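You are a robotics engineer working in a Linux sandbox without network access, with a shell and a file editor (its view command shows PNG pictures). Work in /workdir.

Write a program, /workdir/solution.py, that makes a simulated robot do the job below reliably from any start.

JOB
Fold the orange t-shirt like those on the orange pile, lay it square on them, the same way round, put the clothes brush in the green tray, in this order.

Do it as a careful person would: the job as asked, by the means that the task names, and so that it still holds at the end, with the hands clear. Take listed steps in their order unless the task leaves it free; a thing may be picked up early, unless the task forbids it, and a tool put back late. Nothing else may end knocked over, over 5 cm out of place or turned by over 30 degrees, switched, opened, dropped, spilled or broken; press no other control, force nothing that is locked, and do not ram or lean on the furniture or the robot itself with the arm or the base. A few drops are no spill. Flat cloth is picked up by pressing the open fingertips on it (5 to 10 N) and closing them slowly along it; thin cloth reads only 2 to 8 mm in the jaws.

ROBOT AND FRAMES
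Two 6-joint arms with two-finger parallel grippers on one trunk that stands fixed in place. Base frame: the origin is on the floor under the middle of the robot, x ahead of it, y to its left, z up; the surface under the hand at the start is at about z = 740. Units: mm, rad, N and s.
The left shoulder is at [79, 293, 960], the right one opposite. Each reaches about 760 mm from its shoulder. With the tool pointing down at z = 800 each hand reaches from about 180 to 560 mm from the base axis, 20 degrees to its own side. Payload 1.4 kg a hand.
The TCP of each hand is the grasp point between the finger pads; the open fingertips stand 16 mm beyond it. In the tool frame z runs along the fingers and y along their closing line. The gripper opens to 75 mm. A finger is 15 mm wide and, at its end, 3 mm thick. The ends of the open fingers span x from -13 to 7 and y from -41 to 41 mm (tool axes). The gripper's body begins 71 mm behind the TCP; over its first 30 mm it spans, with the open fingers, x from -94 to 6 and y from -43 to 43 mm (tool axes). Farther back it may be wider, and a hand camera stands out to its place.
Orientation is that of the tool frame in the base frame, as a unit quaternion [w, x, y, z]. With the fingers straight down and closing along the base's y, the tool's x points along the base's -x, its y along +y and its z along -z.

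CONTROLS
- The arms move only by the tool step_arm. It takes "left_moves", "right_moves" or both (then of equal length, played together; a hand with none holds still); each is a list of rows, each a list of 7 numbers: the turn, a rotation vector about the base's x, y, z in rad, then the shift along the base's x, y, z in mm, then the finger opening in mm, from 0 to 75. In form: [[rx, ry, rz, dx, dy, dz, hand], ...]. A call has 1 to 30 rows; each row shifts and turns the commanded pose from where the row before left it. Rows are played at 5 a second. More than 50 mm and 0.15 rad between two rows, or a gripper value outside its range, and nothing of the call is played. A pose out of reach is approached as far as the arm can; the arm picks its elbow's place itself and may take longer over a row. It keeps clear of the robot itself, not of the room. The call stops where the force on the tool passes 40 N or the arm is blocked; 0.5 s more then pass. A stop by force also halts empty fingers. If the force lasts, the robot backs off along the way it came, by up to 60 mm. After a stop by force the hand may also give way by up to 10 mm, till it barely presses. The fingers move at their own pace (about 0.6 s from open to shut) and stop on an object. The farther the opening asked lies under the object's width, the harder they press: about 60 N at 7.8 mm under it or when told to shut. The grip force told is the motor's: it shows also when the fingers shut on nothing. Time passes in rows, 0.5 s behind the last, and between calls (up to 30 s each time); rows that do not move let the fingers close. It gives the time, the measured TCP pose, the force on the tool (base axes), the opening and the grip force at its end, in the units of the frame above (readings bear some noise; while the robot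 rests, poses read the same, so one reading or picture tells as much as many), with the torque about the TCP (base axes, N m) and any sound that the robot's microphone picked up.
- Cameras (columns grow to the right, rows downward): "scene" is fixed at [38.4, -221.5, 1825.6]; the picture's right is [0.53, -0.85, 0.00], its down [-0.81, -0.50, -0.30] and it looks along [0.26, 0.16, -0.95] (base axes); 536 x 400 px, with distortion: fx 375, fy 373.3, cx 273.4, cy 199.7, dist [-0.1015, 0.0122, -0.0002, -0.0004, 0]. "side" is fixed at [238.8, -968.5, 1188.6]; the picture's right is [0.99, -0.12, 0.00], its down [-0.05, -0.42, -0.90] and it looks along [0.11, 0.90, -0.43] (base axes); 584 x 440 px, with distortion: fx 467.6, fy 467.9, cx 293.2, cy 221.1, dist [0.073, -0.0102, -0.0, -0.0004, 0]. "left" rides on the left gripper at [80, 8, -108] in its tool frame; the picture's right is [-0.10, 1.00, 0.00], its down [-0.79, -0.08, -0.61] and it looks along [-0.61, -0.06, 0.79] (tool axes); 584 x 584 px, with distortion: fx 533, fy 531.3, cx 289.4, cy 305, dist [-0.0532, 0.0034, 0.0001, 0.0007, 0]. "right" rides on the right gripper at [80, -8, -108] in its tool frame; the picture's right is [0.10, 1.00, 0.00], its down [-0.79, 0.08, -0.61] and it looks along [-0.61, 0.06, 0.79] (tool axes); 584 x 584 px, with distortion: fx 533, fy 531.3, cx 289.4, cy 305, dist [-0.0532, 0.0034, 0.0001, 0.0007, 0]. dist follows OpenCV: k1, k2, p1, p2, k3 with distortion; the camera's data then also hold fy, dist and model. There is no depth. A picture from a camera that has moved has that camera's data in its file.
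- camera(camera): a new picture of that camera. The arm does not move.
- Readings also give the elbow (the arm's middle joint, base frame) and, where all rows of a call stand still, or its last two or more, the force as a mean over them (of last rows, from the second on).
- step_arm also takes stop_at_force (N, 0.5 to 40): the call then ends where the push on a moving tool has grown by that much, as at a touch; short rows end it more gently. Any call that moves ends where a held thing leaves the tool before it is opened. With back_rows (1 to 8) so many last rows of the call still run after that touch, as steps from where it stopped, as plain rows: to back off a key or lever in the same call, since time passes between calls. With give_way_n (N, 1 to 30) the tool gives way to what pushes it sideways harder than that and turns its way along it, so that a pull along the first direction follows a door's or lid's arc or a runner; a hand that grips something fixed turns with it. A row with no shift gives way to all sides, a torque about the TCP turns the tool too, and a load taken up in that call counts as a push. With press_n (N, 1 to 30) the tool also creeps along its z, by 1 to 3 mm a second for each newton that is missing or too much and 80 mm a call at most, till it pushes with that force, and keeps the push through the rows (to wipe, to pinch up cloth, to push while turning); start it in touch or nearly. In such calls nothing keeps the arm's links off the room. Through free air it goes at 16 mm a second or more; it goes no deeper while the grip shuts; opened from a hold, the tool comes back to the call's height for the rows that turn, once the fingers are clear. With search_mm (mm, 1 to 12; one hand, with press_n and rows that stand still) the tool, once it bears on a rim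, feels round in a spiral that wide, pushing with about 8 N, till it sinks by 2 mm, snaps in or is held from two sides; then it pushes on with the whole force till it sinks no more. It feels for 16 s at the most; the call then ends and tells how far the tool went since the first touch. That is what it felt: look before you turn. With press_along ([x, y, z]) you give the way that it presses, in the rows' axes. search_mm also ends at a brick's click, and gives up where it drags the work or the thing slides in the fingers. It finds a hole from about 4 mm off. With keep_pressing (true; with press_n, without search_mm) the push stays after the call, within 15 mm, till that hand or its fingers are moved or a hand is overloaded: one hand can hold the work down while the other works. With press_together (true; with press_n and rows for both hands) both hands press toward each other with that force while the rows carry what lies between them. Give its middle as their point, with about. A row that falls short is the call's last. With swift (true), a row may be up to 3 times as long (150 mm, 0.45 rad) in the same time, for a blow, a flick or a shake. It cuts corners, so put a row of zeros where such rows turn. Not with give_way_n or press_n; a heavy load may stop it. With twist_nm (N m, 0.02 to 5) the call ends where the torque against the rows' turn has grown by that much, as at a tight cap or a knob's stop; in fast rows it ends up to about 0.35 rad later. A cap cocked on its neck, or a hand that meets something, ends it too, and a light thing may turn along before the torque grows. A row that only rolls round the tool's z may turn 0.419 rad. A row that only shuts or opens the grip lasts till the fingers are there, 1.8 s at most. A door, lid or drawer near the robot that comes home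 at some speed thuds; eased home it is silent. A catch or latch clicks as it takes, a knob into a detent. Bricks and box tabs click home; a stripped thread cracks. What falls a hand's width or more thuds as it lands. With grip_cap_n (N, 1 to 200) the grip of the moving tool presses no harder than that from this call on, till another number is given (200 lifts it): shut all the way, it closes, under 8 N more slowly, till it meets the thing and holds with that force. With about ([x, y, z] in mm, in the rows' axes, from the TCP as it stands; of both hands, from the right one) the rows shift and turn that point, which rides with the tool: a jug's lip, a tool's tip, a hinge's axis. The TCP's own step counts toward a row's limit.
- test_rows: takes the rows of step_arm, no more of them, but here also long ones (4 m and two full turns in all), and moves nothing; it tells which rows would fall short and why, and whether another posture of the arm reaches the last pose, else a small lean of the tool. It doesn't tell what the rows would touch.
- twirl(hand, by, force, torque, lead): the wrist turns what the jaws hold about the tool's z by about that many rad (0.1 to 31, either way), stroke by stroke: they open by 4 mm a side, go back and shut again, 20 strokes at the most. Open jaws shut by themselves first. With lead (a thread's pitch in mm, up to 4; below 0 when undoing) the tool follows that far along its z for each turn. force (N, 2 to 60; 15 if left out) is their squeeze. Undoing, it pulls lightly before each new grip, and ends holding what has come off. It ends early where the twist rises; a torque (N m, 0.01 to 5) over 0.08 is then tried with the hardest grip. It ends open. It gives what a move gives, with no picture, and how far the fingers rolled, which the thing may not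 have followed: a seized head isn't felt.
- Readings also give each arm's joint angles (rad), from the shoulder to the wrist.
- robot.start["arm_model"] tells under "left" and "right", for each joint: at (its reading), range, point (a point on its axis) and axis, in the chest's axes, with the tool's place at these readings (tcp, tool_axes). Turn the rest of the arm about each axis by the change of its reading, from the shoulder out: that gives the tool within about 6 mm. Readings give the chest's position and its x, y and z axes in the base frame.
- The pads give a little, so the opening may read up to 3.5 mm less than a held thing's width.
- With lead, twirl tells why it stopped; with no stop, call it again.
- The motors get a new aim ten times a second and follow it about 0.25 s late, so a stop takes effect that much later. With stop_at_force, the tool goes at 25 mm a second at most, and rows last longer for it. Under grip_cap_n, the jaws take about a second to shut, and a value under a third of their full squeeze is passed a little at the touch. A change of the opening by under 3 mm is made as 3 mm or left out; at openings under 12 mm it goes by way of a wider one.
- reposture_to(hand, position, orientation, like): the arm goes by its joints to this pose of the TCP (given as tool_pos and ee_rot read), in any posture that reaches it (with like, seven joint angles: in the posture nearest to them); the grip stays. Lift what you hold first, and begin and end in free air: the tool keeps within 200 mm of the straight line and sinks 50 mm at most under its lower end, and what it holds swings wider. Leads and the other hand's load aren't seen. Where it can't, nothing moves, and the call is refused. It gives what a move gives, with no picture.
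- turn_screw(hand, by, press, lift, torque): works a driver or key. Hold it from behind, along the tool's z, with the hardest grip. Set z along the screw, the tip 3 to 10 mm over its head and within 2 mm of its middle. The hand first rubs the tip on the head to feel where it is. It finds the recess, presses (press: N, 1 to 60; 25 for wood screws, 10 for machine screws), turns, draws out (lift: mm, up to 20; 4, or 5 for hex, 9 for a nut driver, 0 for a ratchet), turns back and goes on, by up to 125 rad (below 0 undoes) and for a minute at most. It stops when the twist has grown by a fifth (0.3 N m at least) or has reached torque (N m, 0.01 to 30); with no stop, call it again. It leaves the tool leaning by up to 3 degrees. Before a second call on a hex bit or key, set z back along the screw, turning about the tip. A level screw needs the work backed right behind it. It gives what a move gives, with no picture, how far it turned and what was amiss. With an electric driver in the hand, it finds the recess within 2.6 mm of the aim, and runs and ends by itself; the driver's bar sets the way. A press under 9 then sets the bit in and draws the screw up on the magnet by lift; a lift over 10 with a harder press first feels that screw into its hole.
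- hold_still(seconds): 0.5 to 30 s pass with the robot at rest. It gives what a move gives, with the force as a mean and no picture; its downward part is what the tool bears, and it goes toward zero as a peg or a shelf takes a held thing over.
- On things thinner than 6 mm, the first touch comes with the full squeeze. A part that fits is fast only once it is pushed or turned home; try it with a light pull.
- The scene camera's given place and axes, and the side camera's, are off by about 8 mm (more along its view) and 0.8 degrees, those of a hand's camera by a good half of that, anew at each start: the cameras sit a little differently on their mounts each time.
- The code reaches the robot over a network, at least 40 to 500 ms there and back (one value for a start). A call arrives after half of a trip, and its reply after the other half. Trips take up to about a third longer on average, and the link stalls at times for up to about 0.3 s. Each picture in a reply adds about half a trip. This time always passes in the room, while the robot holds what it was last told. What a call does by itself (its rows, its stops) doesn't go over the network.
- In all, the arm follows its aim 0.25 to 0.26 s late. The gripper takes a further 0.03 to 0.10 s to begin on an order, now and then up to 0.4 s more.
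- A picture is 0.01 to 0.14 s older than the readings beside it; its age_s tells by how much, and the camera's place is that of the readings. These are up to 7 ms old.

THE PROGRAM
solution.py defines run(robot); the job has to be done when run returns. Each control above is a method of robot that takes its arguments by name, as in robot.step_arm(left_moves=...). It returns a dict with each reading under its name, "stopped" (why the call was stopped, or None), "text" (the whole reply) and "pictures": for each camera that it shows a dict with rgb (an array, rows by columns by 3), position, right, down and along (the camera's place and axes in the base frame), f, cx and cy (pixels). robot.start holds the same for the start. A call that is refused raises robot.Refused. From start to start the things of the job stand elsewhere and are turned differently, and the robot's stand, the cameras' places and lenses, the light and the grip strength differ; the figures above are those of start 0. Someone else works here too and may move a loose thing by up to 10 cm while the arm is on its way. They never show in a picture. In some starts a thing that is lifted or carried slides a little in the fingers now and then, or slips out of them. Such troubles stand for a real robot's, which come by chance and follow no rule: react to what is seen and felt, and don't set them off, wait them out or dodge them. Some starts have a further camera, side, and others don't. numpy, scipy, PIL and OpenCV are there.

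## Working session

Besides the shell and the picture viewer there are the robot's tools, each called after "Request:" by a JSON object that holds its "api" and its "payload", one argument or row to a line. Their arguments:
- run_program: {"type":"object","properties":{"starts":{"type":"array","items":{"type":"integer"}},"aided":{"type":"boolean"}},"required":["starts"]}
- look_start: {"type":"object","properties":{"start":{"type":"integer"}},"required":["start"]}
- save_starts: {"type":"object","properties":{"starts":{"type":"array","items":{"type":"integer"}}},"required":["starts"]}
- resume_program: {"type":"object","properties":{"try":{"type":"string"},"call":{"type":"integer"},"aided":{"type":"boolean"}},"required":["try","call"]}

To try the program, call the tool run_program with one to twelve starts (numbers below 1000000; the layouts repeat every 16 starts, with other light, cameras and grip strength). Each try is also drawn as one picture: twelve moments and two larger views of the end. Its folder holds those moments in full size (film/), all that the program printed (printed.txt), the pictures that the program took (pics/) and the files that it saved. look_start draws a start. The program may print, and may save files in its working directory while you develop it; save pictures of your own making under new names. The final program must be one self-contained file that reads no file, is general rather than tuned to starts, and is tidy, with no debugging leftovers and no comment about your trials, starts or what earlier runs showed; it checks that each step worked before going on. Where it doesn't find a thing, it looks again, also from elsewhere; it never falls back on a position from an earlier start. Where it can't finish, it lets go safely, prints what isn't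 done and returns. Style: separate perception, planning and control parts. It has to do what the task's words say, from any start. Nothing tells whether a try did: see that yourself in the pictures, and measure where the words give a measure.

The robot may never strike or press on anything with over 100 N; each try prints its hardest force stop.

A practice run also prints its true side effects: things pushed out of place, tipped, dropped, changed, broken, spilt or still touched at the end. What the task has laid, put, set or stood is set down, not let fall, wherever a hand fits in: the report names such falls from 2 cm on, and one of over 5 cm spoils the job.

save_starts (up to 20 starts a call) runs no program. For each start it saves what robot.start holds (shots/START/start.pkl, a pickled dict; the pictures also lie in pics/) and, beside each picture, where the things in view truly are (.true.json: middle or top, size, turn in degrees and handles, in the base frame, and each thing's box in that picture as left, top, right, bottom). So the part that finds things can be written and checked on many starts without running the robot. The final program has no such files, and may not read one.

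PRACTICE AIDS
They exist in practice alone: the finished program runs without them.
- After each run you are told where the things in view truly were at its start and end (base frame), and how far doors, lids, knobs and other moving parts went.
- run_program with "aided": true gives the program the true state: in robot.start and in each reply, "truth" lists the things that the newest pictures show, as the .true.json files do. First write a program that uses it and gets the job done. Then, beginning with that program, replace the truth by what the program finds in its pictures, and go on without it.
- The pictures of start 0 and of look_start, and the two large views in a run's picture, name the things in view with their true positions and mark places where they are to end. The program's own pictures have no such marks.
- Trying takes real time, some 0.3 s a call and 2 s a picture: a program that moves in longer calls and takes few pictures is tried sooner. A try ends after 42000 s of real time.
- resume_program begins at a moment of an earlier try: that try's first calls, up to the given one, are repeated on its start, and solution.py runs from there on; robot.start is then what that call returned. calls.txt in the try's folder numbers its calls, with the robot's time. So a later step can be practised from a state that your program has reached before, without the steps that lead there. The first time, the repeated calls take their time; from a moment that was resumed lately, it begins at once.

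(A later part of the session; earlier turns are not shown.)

```bash
cd /workdir && wc -l src/*.py && cat src/0_head.py
```

```text
   88 src/0_head.py
  341 src/1_perception.py
  399 src/2_planning.py
  147 src/3_control.py
  307 src/4_job.py
 1282 total
"""Fold the orange t-shirt, lay it on the orange pile, put the clothes brush in the green tray.

The shirt stays print up throughout. It is slid round until it lies crosswise, both sides are
folded under, the strip is slid on until its collar points away, and it is lifted by its middle
line, which halves it, and laid on the pile. Units: mm, rad, N; base frame.
"""
import contextlib
import itertools
import math
from dataclasses import dataclass, replace
from functools import cached_property, partial

import cv2
import numpy as np
from scipy import ndimage
from scipy.optimize import least_squares
from scipy.spatial.distance import cdist
from scipy.spatial.transform import Rotation

SIDES = ("left", "right")
SIGN = {"left": 1, "right": -1}
TABLE = 740.0
CLOTH = TABLE + 2.0
UP = np.array([0.0, 0.0, 1.0])
FINGERTIP = 16.0
OPEN = 75.0
rad = math.radians


class Trouble(Exception):
    """A step that cannot be finished."""


def wrap(angle, period=2 * math.pi):
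    return (angle + period / 2) % period - period / 2


def direction(angle):
    return np.array([math.cos(angle), math.sin(angle), 0.0])


@dataclass(frozen=True)
class Patch:
    """A rectangle on a level plane; a garment's heading points to its collar."""
    x: float
    y: float
    heading: float
    length: float
    width: float
    z: float = CLOTH

    @property
    def centre(self):
        return np.array([self.x, self.y, self.z])

    @property
    def along(self):
        return direction(self.heading)

    @property
    def across(self):
        return direction(self.heading + math.pi / 2)

    def at(self, along, across, up=0.0):
        return self.centre + along * self.along + across * self.across + up * UP

    def local(self, points):
        return (np.asarray(points)[..., :2] - self.centre[:2]) @ np.array([self.along[:2], self.across[:2]]).T

    def distance(self, points):
        return np.linalg.norm(np.maximum(abs(self.local(points)) - [self.length / 2, self.width / 2], 0), axis=-1)

    def holds(self, points, margin=0.0):
        return self.distance(points) <= margin

    def corners(self):
        return np.array([self.at(a * self.length / 2, b * self.width / 2) for a in (-1, 1) for b in (-1, 1)])

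    def moved(self, along=0.0, across=0.0, turn=0.0, **changes):
        x, y, _ = self.at(along, across)
        return replace(self, x=x, y=y, heading=self.heading + turn, **changes)

    def shifted(self, by):
        return replace(self, x=self.x + by[0], y=self.y + by[1])

    def toward(self, other, share):
        x, y, z = self.centre + (other.centre - self.centre) * share
        return replace(self, x=x, y=y, z=z, heading=self.heading + wrap(other.heading - self.heading) * share)
```

```bash
cd /workdir && cat src/1_perception.py
```

```text
# ---------------------------------------------------------------------------- perception

WORKSPACE = Patch(520.0, 0.0, 0.0, 720.0, 1500.0)
FIRST_LOOK = Patch(480.0, 0.0, 0.0, 450.0, 700.0)
SEAM_STEP = 1.5
PACKET = 31.0       # thickness of a freshly folded shirt
BRUSH_HEIGHT = 28.0
TRAY_FLOOR = TABLE + 4.0
TRAY_RIM = TABLE + 14.0
TIP_CORNERS = np.array([[7.0, -39.0, FINGERTIP], [7.0, 39.0, FINGERTIP]])


class View:
    """A picture with its camera; shift corrects the camera's given place."""

    def __init__(self, picture, shift=0.0):
        self.rgb = np.asarray(picture["rgb"], np.float32)
        self.position = np.array(picture["position"], float) + shift
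        self.axes = np.array([picture["right"], picture["down"], picture["along"]], float)
        self.focal = np.array([picture["f"], picture.get("fy", picture["f"])], float)
        self.middle = np.array([picture["cx"], picture["cy"]], float)
        self.distortion = picture.get("dist", [0.0] * 5)

    def project(self, points):
        x, y, depth = np.moveaxis((points - self.position) @ self.axes.T, -1, 0)
        x, y = np.clip([x, y] / np.maximum(depth, 1e-3), -1.3, 1.3)
        k1, k2, p1, p2, k3 = self.distortion
        r2 = x * x + y * y
        gain = 1 + r2 * (k1 + r2 * (k2 + r2 * k3))
        u = x * gain + 2 * p1 * x * y + p2 * (r2 + 2 * x * x)
        v = y * gain + 2 * p2 * x * y + p1 * (r2 + 2 * y * y)
        return np.stack([u, v], -1) * self.focal + self.middle


class Plan:
    """What a view shows of a patch, as if seen from straight above, with the white set neutral."""

    def __init__(self, view, patch, step):
        self.step = step
        along, across = np.meshgrid(*[np.arange(-round(size / 2 / step), round(size / 2 / step) + 1) * step
                                      for size in (patch.length, patch.width)], indexing="ij")
        self.points = patch.centre + along[..., None] * patch.along + across[..., None] * patch.across
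        pixels = view.project(self.points).astype(np.float32)
        self.seen = ((pixels >= 0) & (pixels <= np.array(view.rgb.shape[1::-1]) - 1)).all(-1)
        rgb = cv2.remap(cv2.GaussianBlur(view.rgb, (0, 0), 0.6), pixels[..., 0], pixels[..., 1], cv2.INTER_LINEAR)
        floor = rgb.min(-1) * self.seen
        white = np.median(rgb[floor >= np.percentile(floor, 88)], axis=0)
        self.red, self.green, self.blue = np.moveaxis(rgb / np.maximum(white, 1.0), -1, 0) * self.seen
        self.warmth = (self.red - self.blue) / np.maximum(self.red, 0.05)
        self.hue = (self.green - self.blue) / np.maximum(self.red - self.blue, 0.01)

    def orange(self):
        mask = (self.warmth > 0.33) & (self.hue < 0.43) & (self.red > 0.3)
        return ndimage.binary_fill_holes(ndimage.binary_closing(mask))

    def wooden(self):
        return (self.warmth > 0.28) & (self.hue > 0.42) & (self.hue < 0.8) & (self.red > 0.42)

    def bristly(self):
        wood_between = (self.warmth > 0.25) & (self.hue > 0.38) & (self.hue < 0.85) & (self.red > 0.15)
        return ndimage.binary_closing(wood_between, iterations=4)

    def greenish(self):
        return (self.green - np.maximum(self.red, self.blue) > 0.18 * self.green) & (self.green > 0.2)

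    def paleness(self):
        return np.clip(self.blue / np.maximum(self.red, 0.05), 0, 1).astype(np.float32)

    def depth(self, mask):
        return cv2.distanceTransform(mask.astype(np.uint8), cv2.DIST_L2, cv2.DIST_MASK_PRECISE) * self.step

    def blobs(self, mask, least_area):
        """The connected parts of a mask, the largest first."""
        labels, _ = ndimage.label(mask)
        areas = np.bincount(labels.ravel())[1:] * self.step ** 2
        return [labels == i + 1 for i in np.argsort(-areas) if areas[i] >= least_area]


def around(patch, margin, **changes):
    return replace(patch, length=patch.length + 2 * margin, width=patch.width + 2 * margin, **changes)


def enclosing(points):
    """The smallest rectangle round some points of a level plane."""
    (x, y), (first, second), angle = cv2.minAreaRect(points[:, :2].astype(np.float32))
    heading = wrap(rad(angle + (90 if second > first else 0)), math.pi)
    return Patch(x, y, heading, max(first, second), min(first, second), points[0, 2])


def edges(points, patch, stations):
    """The right and the left edge of a shape at some stations along a patch."""
    along, across = patch.local(points).T
    slices = [across[abs(along - station) < 4] for station in stations]
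    return np.array([(part.min(), part.max()) if len(part) else (np.nan, np.nan) for part in slices]).T


def straight_line(stations, values):
    """Slope and offset of a line through the values, unmoved by a few strays."""
    known = np.isfinite(values)
    if known.sum() < len(values) / 2:
        return 0.0, 0.0
    return least_squares(lambda line: np.polyval(line, stations[known]) - values[known], [0.0, 0.0],
                         loss="soft_l1", f_scale=1.5).x


def square_up(points, patch):
    """Lay a patch on a shape's middle line, from end to end, as wide as its hem half."""
    for _ in range(3):
        low, high = np.percentile(patch.local(points)[:, 0], [0.2, 99.9])
        patch = patch.moved(along=(low + high) / 2, length=high - low)
        stations = np.linspace(-0.45, 0.38, 40) * patch.length
        right, left = edges(points, patch, stations)
        slope, offset = straight_line(stations, (left + right) / 2)
        patch = patch.moved(across=offset, turn=math.atan(slope), width=np.nanmedian((left - right)[stations < 0]))
    return patch


def align_to_side(points, patch):
    """Lay a flat shirt's patch on a shirt of which only the hem and the left side are unfolded."""
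    stations = np.linspace(-0.45, 0.0, 25) * patch.length
    for _ in range(3):
        slope, offset = straight_line(stations, edges(points, patch, stations)[1])
        patch = patch.moved(across=offset - patch.width / 2, turn=math.atan(slope))
    return patch.moved(along=np.percentile(patch.local(points)[:, 0], 0.2) + patch.length / 2)


def align_to_waist(points, patch):
    """Lay a patch on a strip that may be a little bent, so that its middle lies midway between the edges."""
    patch = square_up(points, patch)
    return patch.moved(across=np.nanmean(edges(points, patch, np.linspace(-40, 40, 9))))


def mirror_axis(plan, mask):
    """The heading of a flat shirt: along its axis of symmetry, toward the wider end."""
    points = plan.points[mask][::7, :2]
    centre = points.mean(0)
    hull = set(map(tuple, np.round(points / 12).astype(int)))

    def match(angle):
        normal = direction(angle + math.pi / 2)[:2]
        mirrored = points - 2 * np.outer((points - centre) @ normal, normal)
        return sum(cell in hull for cell in map(tuple, np.round(mirrored / 12).astype(int)))

    patch = Patch(*centre, max(np.radians(np.arange(0, 180, 3)), key=match), 0.0, 0.0)
    along, across = patch.local(points).T
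    return patch if np.average(along, weights=across ** 4) > 0 else patch.moved(turn=-math.pi)


def find_garments(view):
    """The flat shirt and, roughly, the orange pile."""
    plan = Plan(view, WORKSPACE, 2.5)
    orange = plan.orange()
    cores = plan.blobs(plan.depth(orange) > 60, 400)
    if len(cores) < 2:
        return None
    pile = around(enclosing(plan.points[cores[1]]), 60)
    rest = next(blob for blob in plan.blobs(orange & ~pile.holds(plan.points, 6), 400) if blob[cores[0]].any())
    return square_up(plan.points[rest], mirror_axis(plan, rest)), pile


def garment_points(view, guess, pile):
    """The points of the garment that lies about where guess is."""
    plan = Plan(view, around(guess, 230), 2.0)
    blobs = plan.blobs(plan.orange() & ~pile.holds(plan.points, 14), 20000)
    return plan.points[blobs[0]] if blobs else None


def find_print(view, patch):
    """The middle of the boldest part of the print on a garment, or the garment's if it is hidden."""
    plan = Plan(view, around(patch, 60), 2.0)
    inside = (plan.depth(plan.orange()) > 25) & patch.holds(plan.points)
    if not inside.any():
        return patch.centre
    pale = (plan.paleness() - np.median(plan.paleness()[inside])) * inside
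    boldness = cv2.GaussianBlur(pale, (0, 0), 18 / plan.step)
    return plan.points.reshape(-1, 3)[boldness.argmax()]


def find_pile(view, guess):
    """The top of the pile that lies about where guess is; its print lies toward the folded end."""
    plan = Plan(view, around(guess, 160), 1.5)
    orange = plan.orange()
    depth = plan.depth(orange)
    cores = [core for core in plan.blobs(depth > 60, 400) if enclosing(plan.points[core]).length < 150]
    if not cores:
        return None
    core = min(cores, key=lambda blob: np.linalg.norm(plan.points[blob].mean(0) - guess.centre))
    top = orange & around(enclosing(plan.points[core]), 64).holds(plan.points)
    points = plan.points[top]
    inside = top & (depth > 12)
    ink = np.maximum(plan.paleness()[inside] - np.median(plan.paleness()[inside]) - 0.12, 0)
    if ink.sum() == 0:
        return None
    middle = np.average(plan.points[inside], axis=0, weights=ink)
    pile = enclosing(points)
    collarward = plan.points[inside].mean(0) - middle
    pile = max((pile.moved(turn=k * math.pi / 2) for k in range(4)), key=lambda patch: patch.along @ collarward)
    for _ in range(2):
        stations = np.linspace(-0.3, 0.2, 20) * pile.length
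        slopes = [straight_line(stations, edge)[0] for edge in edges(points, pile, stations)]
        pile = pile.moved(turn=math.atan(np.mean(slopes)))
    low, high = np.percentile(pile.local(points), [0.3, 99.7], axis=0)
    flank = (pile.local(view.position) - pile.local(middle)) * (pile.z - TABLE - 12) / (view.position[2] - pile.z)
    low, high = low - np.minimum(flank, 0), high - np.maximum(flank, 0)
    pile = pile.moved(along=(low[0] + high[0]) / 2, across=pile.local(middle)[1], length=high[0] - low[0],
                      width=high[1] - low[1])
    return replace(pile, heading=wrap(pile.heading))


def seams(view, patch):
    """The fine shading of the orange cloth in a patch, in steps of SEAM_STEP."""
    plan = Plan(view, patch, SEAM_STEP)
    cloth = (plan.warmth > 0.33) & (plan.hue < 0.43) & (plan.red > 0.2)
    cloth = ndimage.binary_erosion(cloth, iterations=2).astype(np.float32)
    shade = np.log(np.maximum(plan.red, 0.05)).astype(np.float32)
    fine, coarse = (cv2.GaussianBlur(shade * cloth, (0, 0), blur) / (cv2.GaussianBlur(cloth, (0, 0), blur) + 1e-4)
                    for blur in (1.0, 4.0))
    return np.clip(fine - coarse, -0.08, 0.08) * cloth


def collar_offset(bare, covered, pile):
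    """How far the collar of a shirt laid on the pile lies from that of the pile's top (along, across)."""
    reach = 36
    search = around(pile.moved(along=pile.length / 2 - 38, length=42.0, width=108.0), reach * SEAM_STEP)
    collar = seams(bare, search)[reach:-reach, reach:-reach]
    laid = seams(covered, replace(search, z=pile.z + PACKET))[reach // 2:-reach // 2]
    best = (0.4, None)
    for degrees in range(-15, 16, 5):
        turn = cv2.getRotationMatrix2D(((collar.shape[1] - 1) / 2, 0.8 * collar.shape[0]), degrees, 1.0)
        scores = cv2.matchTemplate(laid, cv2.warpAffine(collar, turn, collar.shape[::-1]), cv2.TM_CCOEFF_NORMED)
        if scores.max() > best[0]:
            place = np.array(np.unravel_index(scores.argmax(), scores.shape))
            best = (scores.max(), (place - [reach // 2, reach]) * SEAM_STEP)
    return best[1]


def lit_edges(view, pile):
    """The right and the left edge of the cloth on the pile's far half, without the shaded flanks."""
    plan = Plan(view, around(pile, 70), 1.5)
    orange = plan.orange()
    lit = orange & (plan.red > 0.8 * np.percentile(plan.red[orange & pile.holds(plan.points)], 55))
    lit = ndimage.binary_closing(ndimage.binary_opening(lit, iterations=2), iterations=4)
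    blobs = plan.blobs(lit & pile.moved(along=45.0, length=50.0, width=400.0).holds(plan.points), 3000)
    return np.percentile(pile.local(plan.points[blobs[0]])[:, 1], [0, 100]) if blobs else None


def lay_errors(bare, covered, pile):
    """How far a laid shirt is off: its collar along and across the pile, and its lower half across it."""
    collar = collar_offset(bare, covered, pile)
    if collar is None:
        return np.zeros(3)
    below, laid = lit_edges(bare, pile), lit_edges(covered, replace(pile, z=pile.z + PACKET / 3))
    if below is None or laid is None:
        return np.array([*collar, 0.0])
    outward = np.array([-1, 1])
    beyond_collar_half = (laid - below) * outward - np.maximum(collar[1] * outward, 0)
    return np.array([*collar, np.maximum(beyond_collar_half - 3, 0) @ outward])


def overhang(view, pile):
    """How far the cloth on the pile reaches out beyond it."""
    plan = Plan(view, around(pile, 160), 2.5)
    blobs = plan.blobs(ndimage.binary_opening(plan.orange(), iterations=2), 20000)
    return pile.distance(plan.points[blobs[0]]).max() if blobs else None


def find_box(plan, mask, lengths, widths, least_share):
    """A rectangle of about the given size, wholly in view on a light ground, that a part of a mask fills enough."""
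    light = np.maximum(plan.red, plan.green) > 0.45
    in_view = ndimage.binary_erosion(plan.seen, iterations=4)
    for blob in plan.blobs(ndimage.binary_opening(ndimage.binary_closing(mask, iterations=2), iterations=2), 900):
        box = enclosing(plan.points[blob])
        filled = blob.sum() * plan.step ** 2 > least_share * box.length * box.width
        sized = lengths[0] < box.length < lengths[1] and widths[0] < box.width < widths[1]
        if filled and sized and in_view[blob].all() and light[box.holds(plan.points, 50) & ~blob].mean() > 0.55:
            return box
    return None


def find_brush(view, region):
    """The brush, whichever side of it is up."""
    plan, lengths = Plan(view, region, 2.0), (85, 150)
    back = find_box(plan, plan.wooden(), lengths, (8, 52), 0.6)
    return back or find_box(plan, plan.bristly(), lengths, (25, 52), 0.6)


def find_tray(view, region):
    plan = Plan(view, region, 2.0)
    return find_box(plan, plan.greenish(), (135, 230), (60, 125), 0.25)


def tray_offset(view, tray):
    """How far left of its expected place the sides of the tray are seen."""
    plan = Plan(view, around(tray, 40, z=TRAY_RIM), 1.5)
    right, left = edges(plan.points[plan.greenish()], tray, np.linspace(-0.4, 0.4, 17) * tray.length)
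    whole = abs(left - right - tray.width) < 12
    return np.median((left + right)[whole]) / 2 if whole.sum() >= 3 else 0.0


def has_moved(before, now, region, colour):
    """Whether a colour shows where it did not before; what the arms hide counts for nothing."""
    earlier, later = Plan(before, region, 2.5), Plan(now, region, 2.5)
    return bool(later.blobs(colour(later) & (earlier.depth(~colour(earlier)) > 6), 300))


def mount_error(picture, tcp, axes):
    """How far a hand camera sits from its given place (tool axes), told by the open fingertips."""
    view = View(picture)
    corners = tcp + TIP_CORNERS @ axes.T
    red = cv2.GaussianBlur(view.rgb[..., 0], (0, 0), 1.0)
    tips = []
    for column, row in np.round(view.project(corners)).astype(int):
        window = red[row - 60:row + 110, column - 70:column + 70]
        dark, light = np.percentile(window, [3, 75])
        labels, _ = ndimage.label(window < dark + 0.4 * (light - dark))
        rows, columns = np.nonzero(labels == np.bincount(labels[-1], minlength=2)[1:].argmax() + 1)
        if len(rows) < 500 or rows.min() == 0:
            return None
        tips.append([column - 70 + columns[rows <= rows.min() + 4].mean(), row - 60 + rows.min()])
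    found = least_squares(lambda error: (view.project(corners - axes @ error) - tips).ravel(), np.zeros(3))
    return found.x if np.linalg.norm(found.x) < 18 and abs(found.fun).max() < 8 else None


def scene_error(scene, close, spot, level):
    """What must be added to the scene camera's places, told by a print that a hand camera sees
    at the touched spot; level is that spot's true height."""
    near = Plan(close, Patch(*spot[:2], 0.0, 100.0, 100.0, spot[2]), 0.5)
    clear = ndimage.binary_erosion(near.red > 0.55 * np.percentile(near.red[near.seen], 70), iterations=6)
    clear = clear.astype(np.float32)
    pale = cv2.GaussianBlur(near.paleness() * clear, (0, 0), 5) / (cv2.GaussianBlur(clear, (0, 0), 5) + 1e-6)
    pale, clear = pale[::2, ::2], clear[::2, ::2]
    far = Plan(scene, Patch(*spot[:2], 0.0, 200.0, 200.0, level), 1.0).paleness()
    best = (0.6, None)
    for degrees in range(-8, 9, 2):
        turn = cv2.getRotationMatrix2D((50, 50), degrees, 1.0)
        scores = cv2.matchTemplate(far, cv2.warpAffine(pale, turn, pale.shape), cv2.TM_CCOEFF_NORMED,
                                   mask=cv2.warpAffine(clear, turn, pale.shape, flags=cv2.INTER_NEAREST))
        scores = np.nan_to_num(scores, posinf=0, neginf=0)
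        if scores.max() > best[0]:
            best = (scores.max(), np.array([*(50 - np.array(np.unravel_index(scores.argmax(), scores.shape))), 0.0]))
    return best[1]
```

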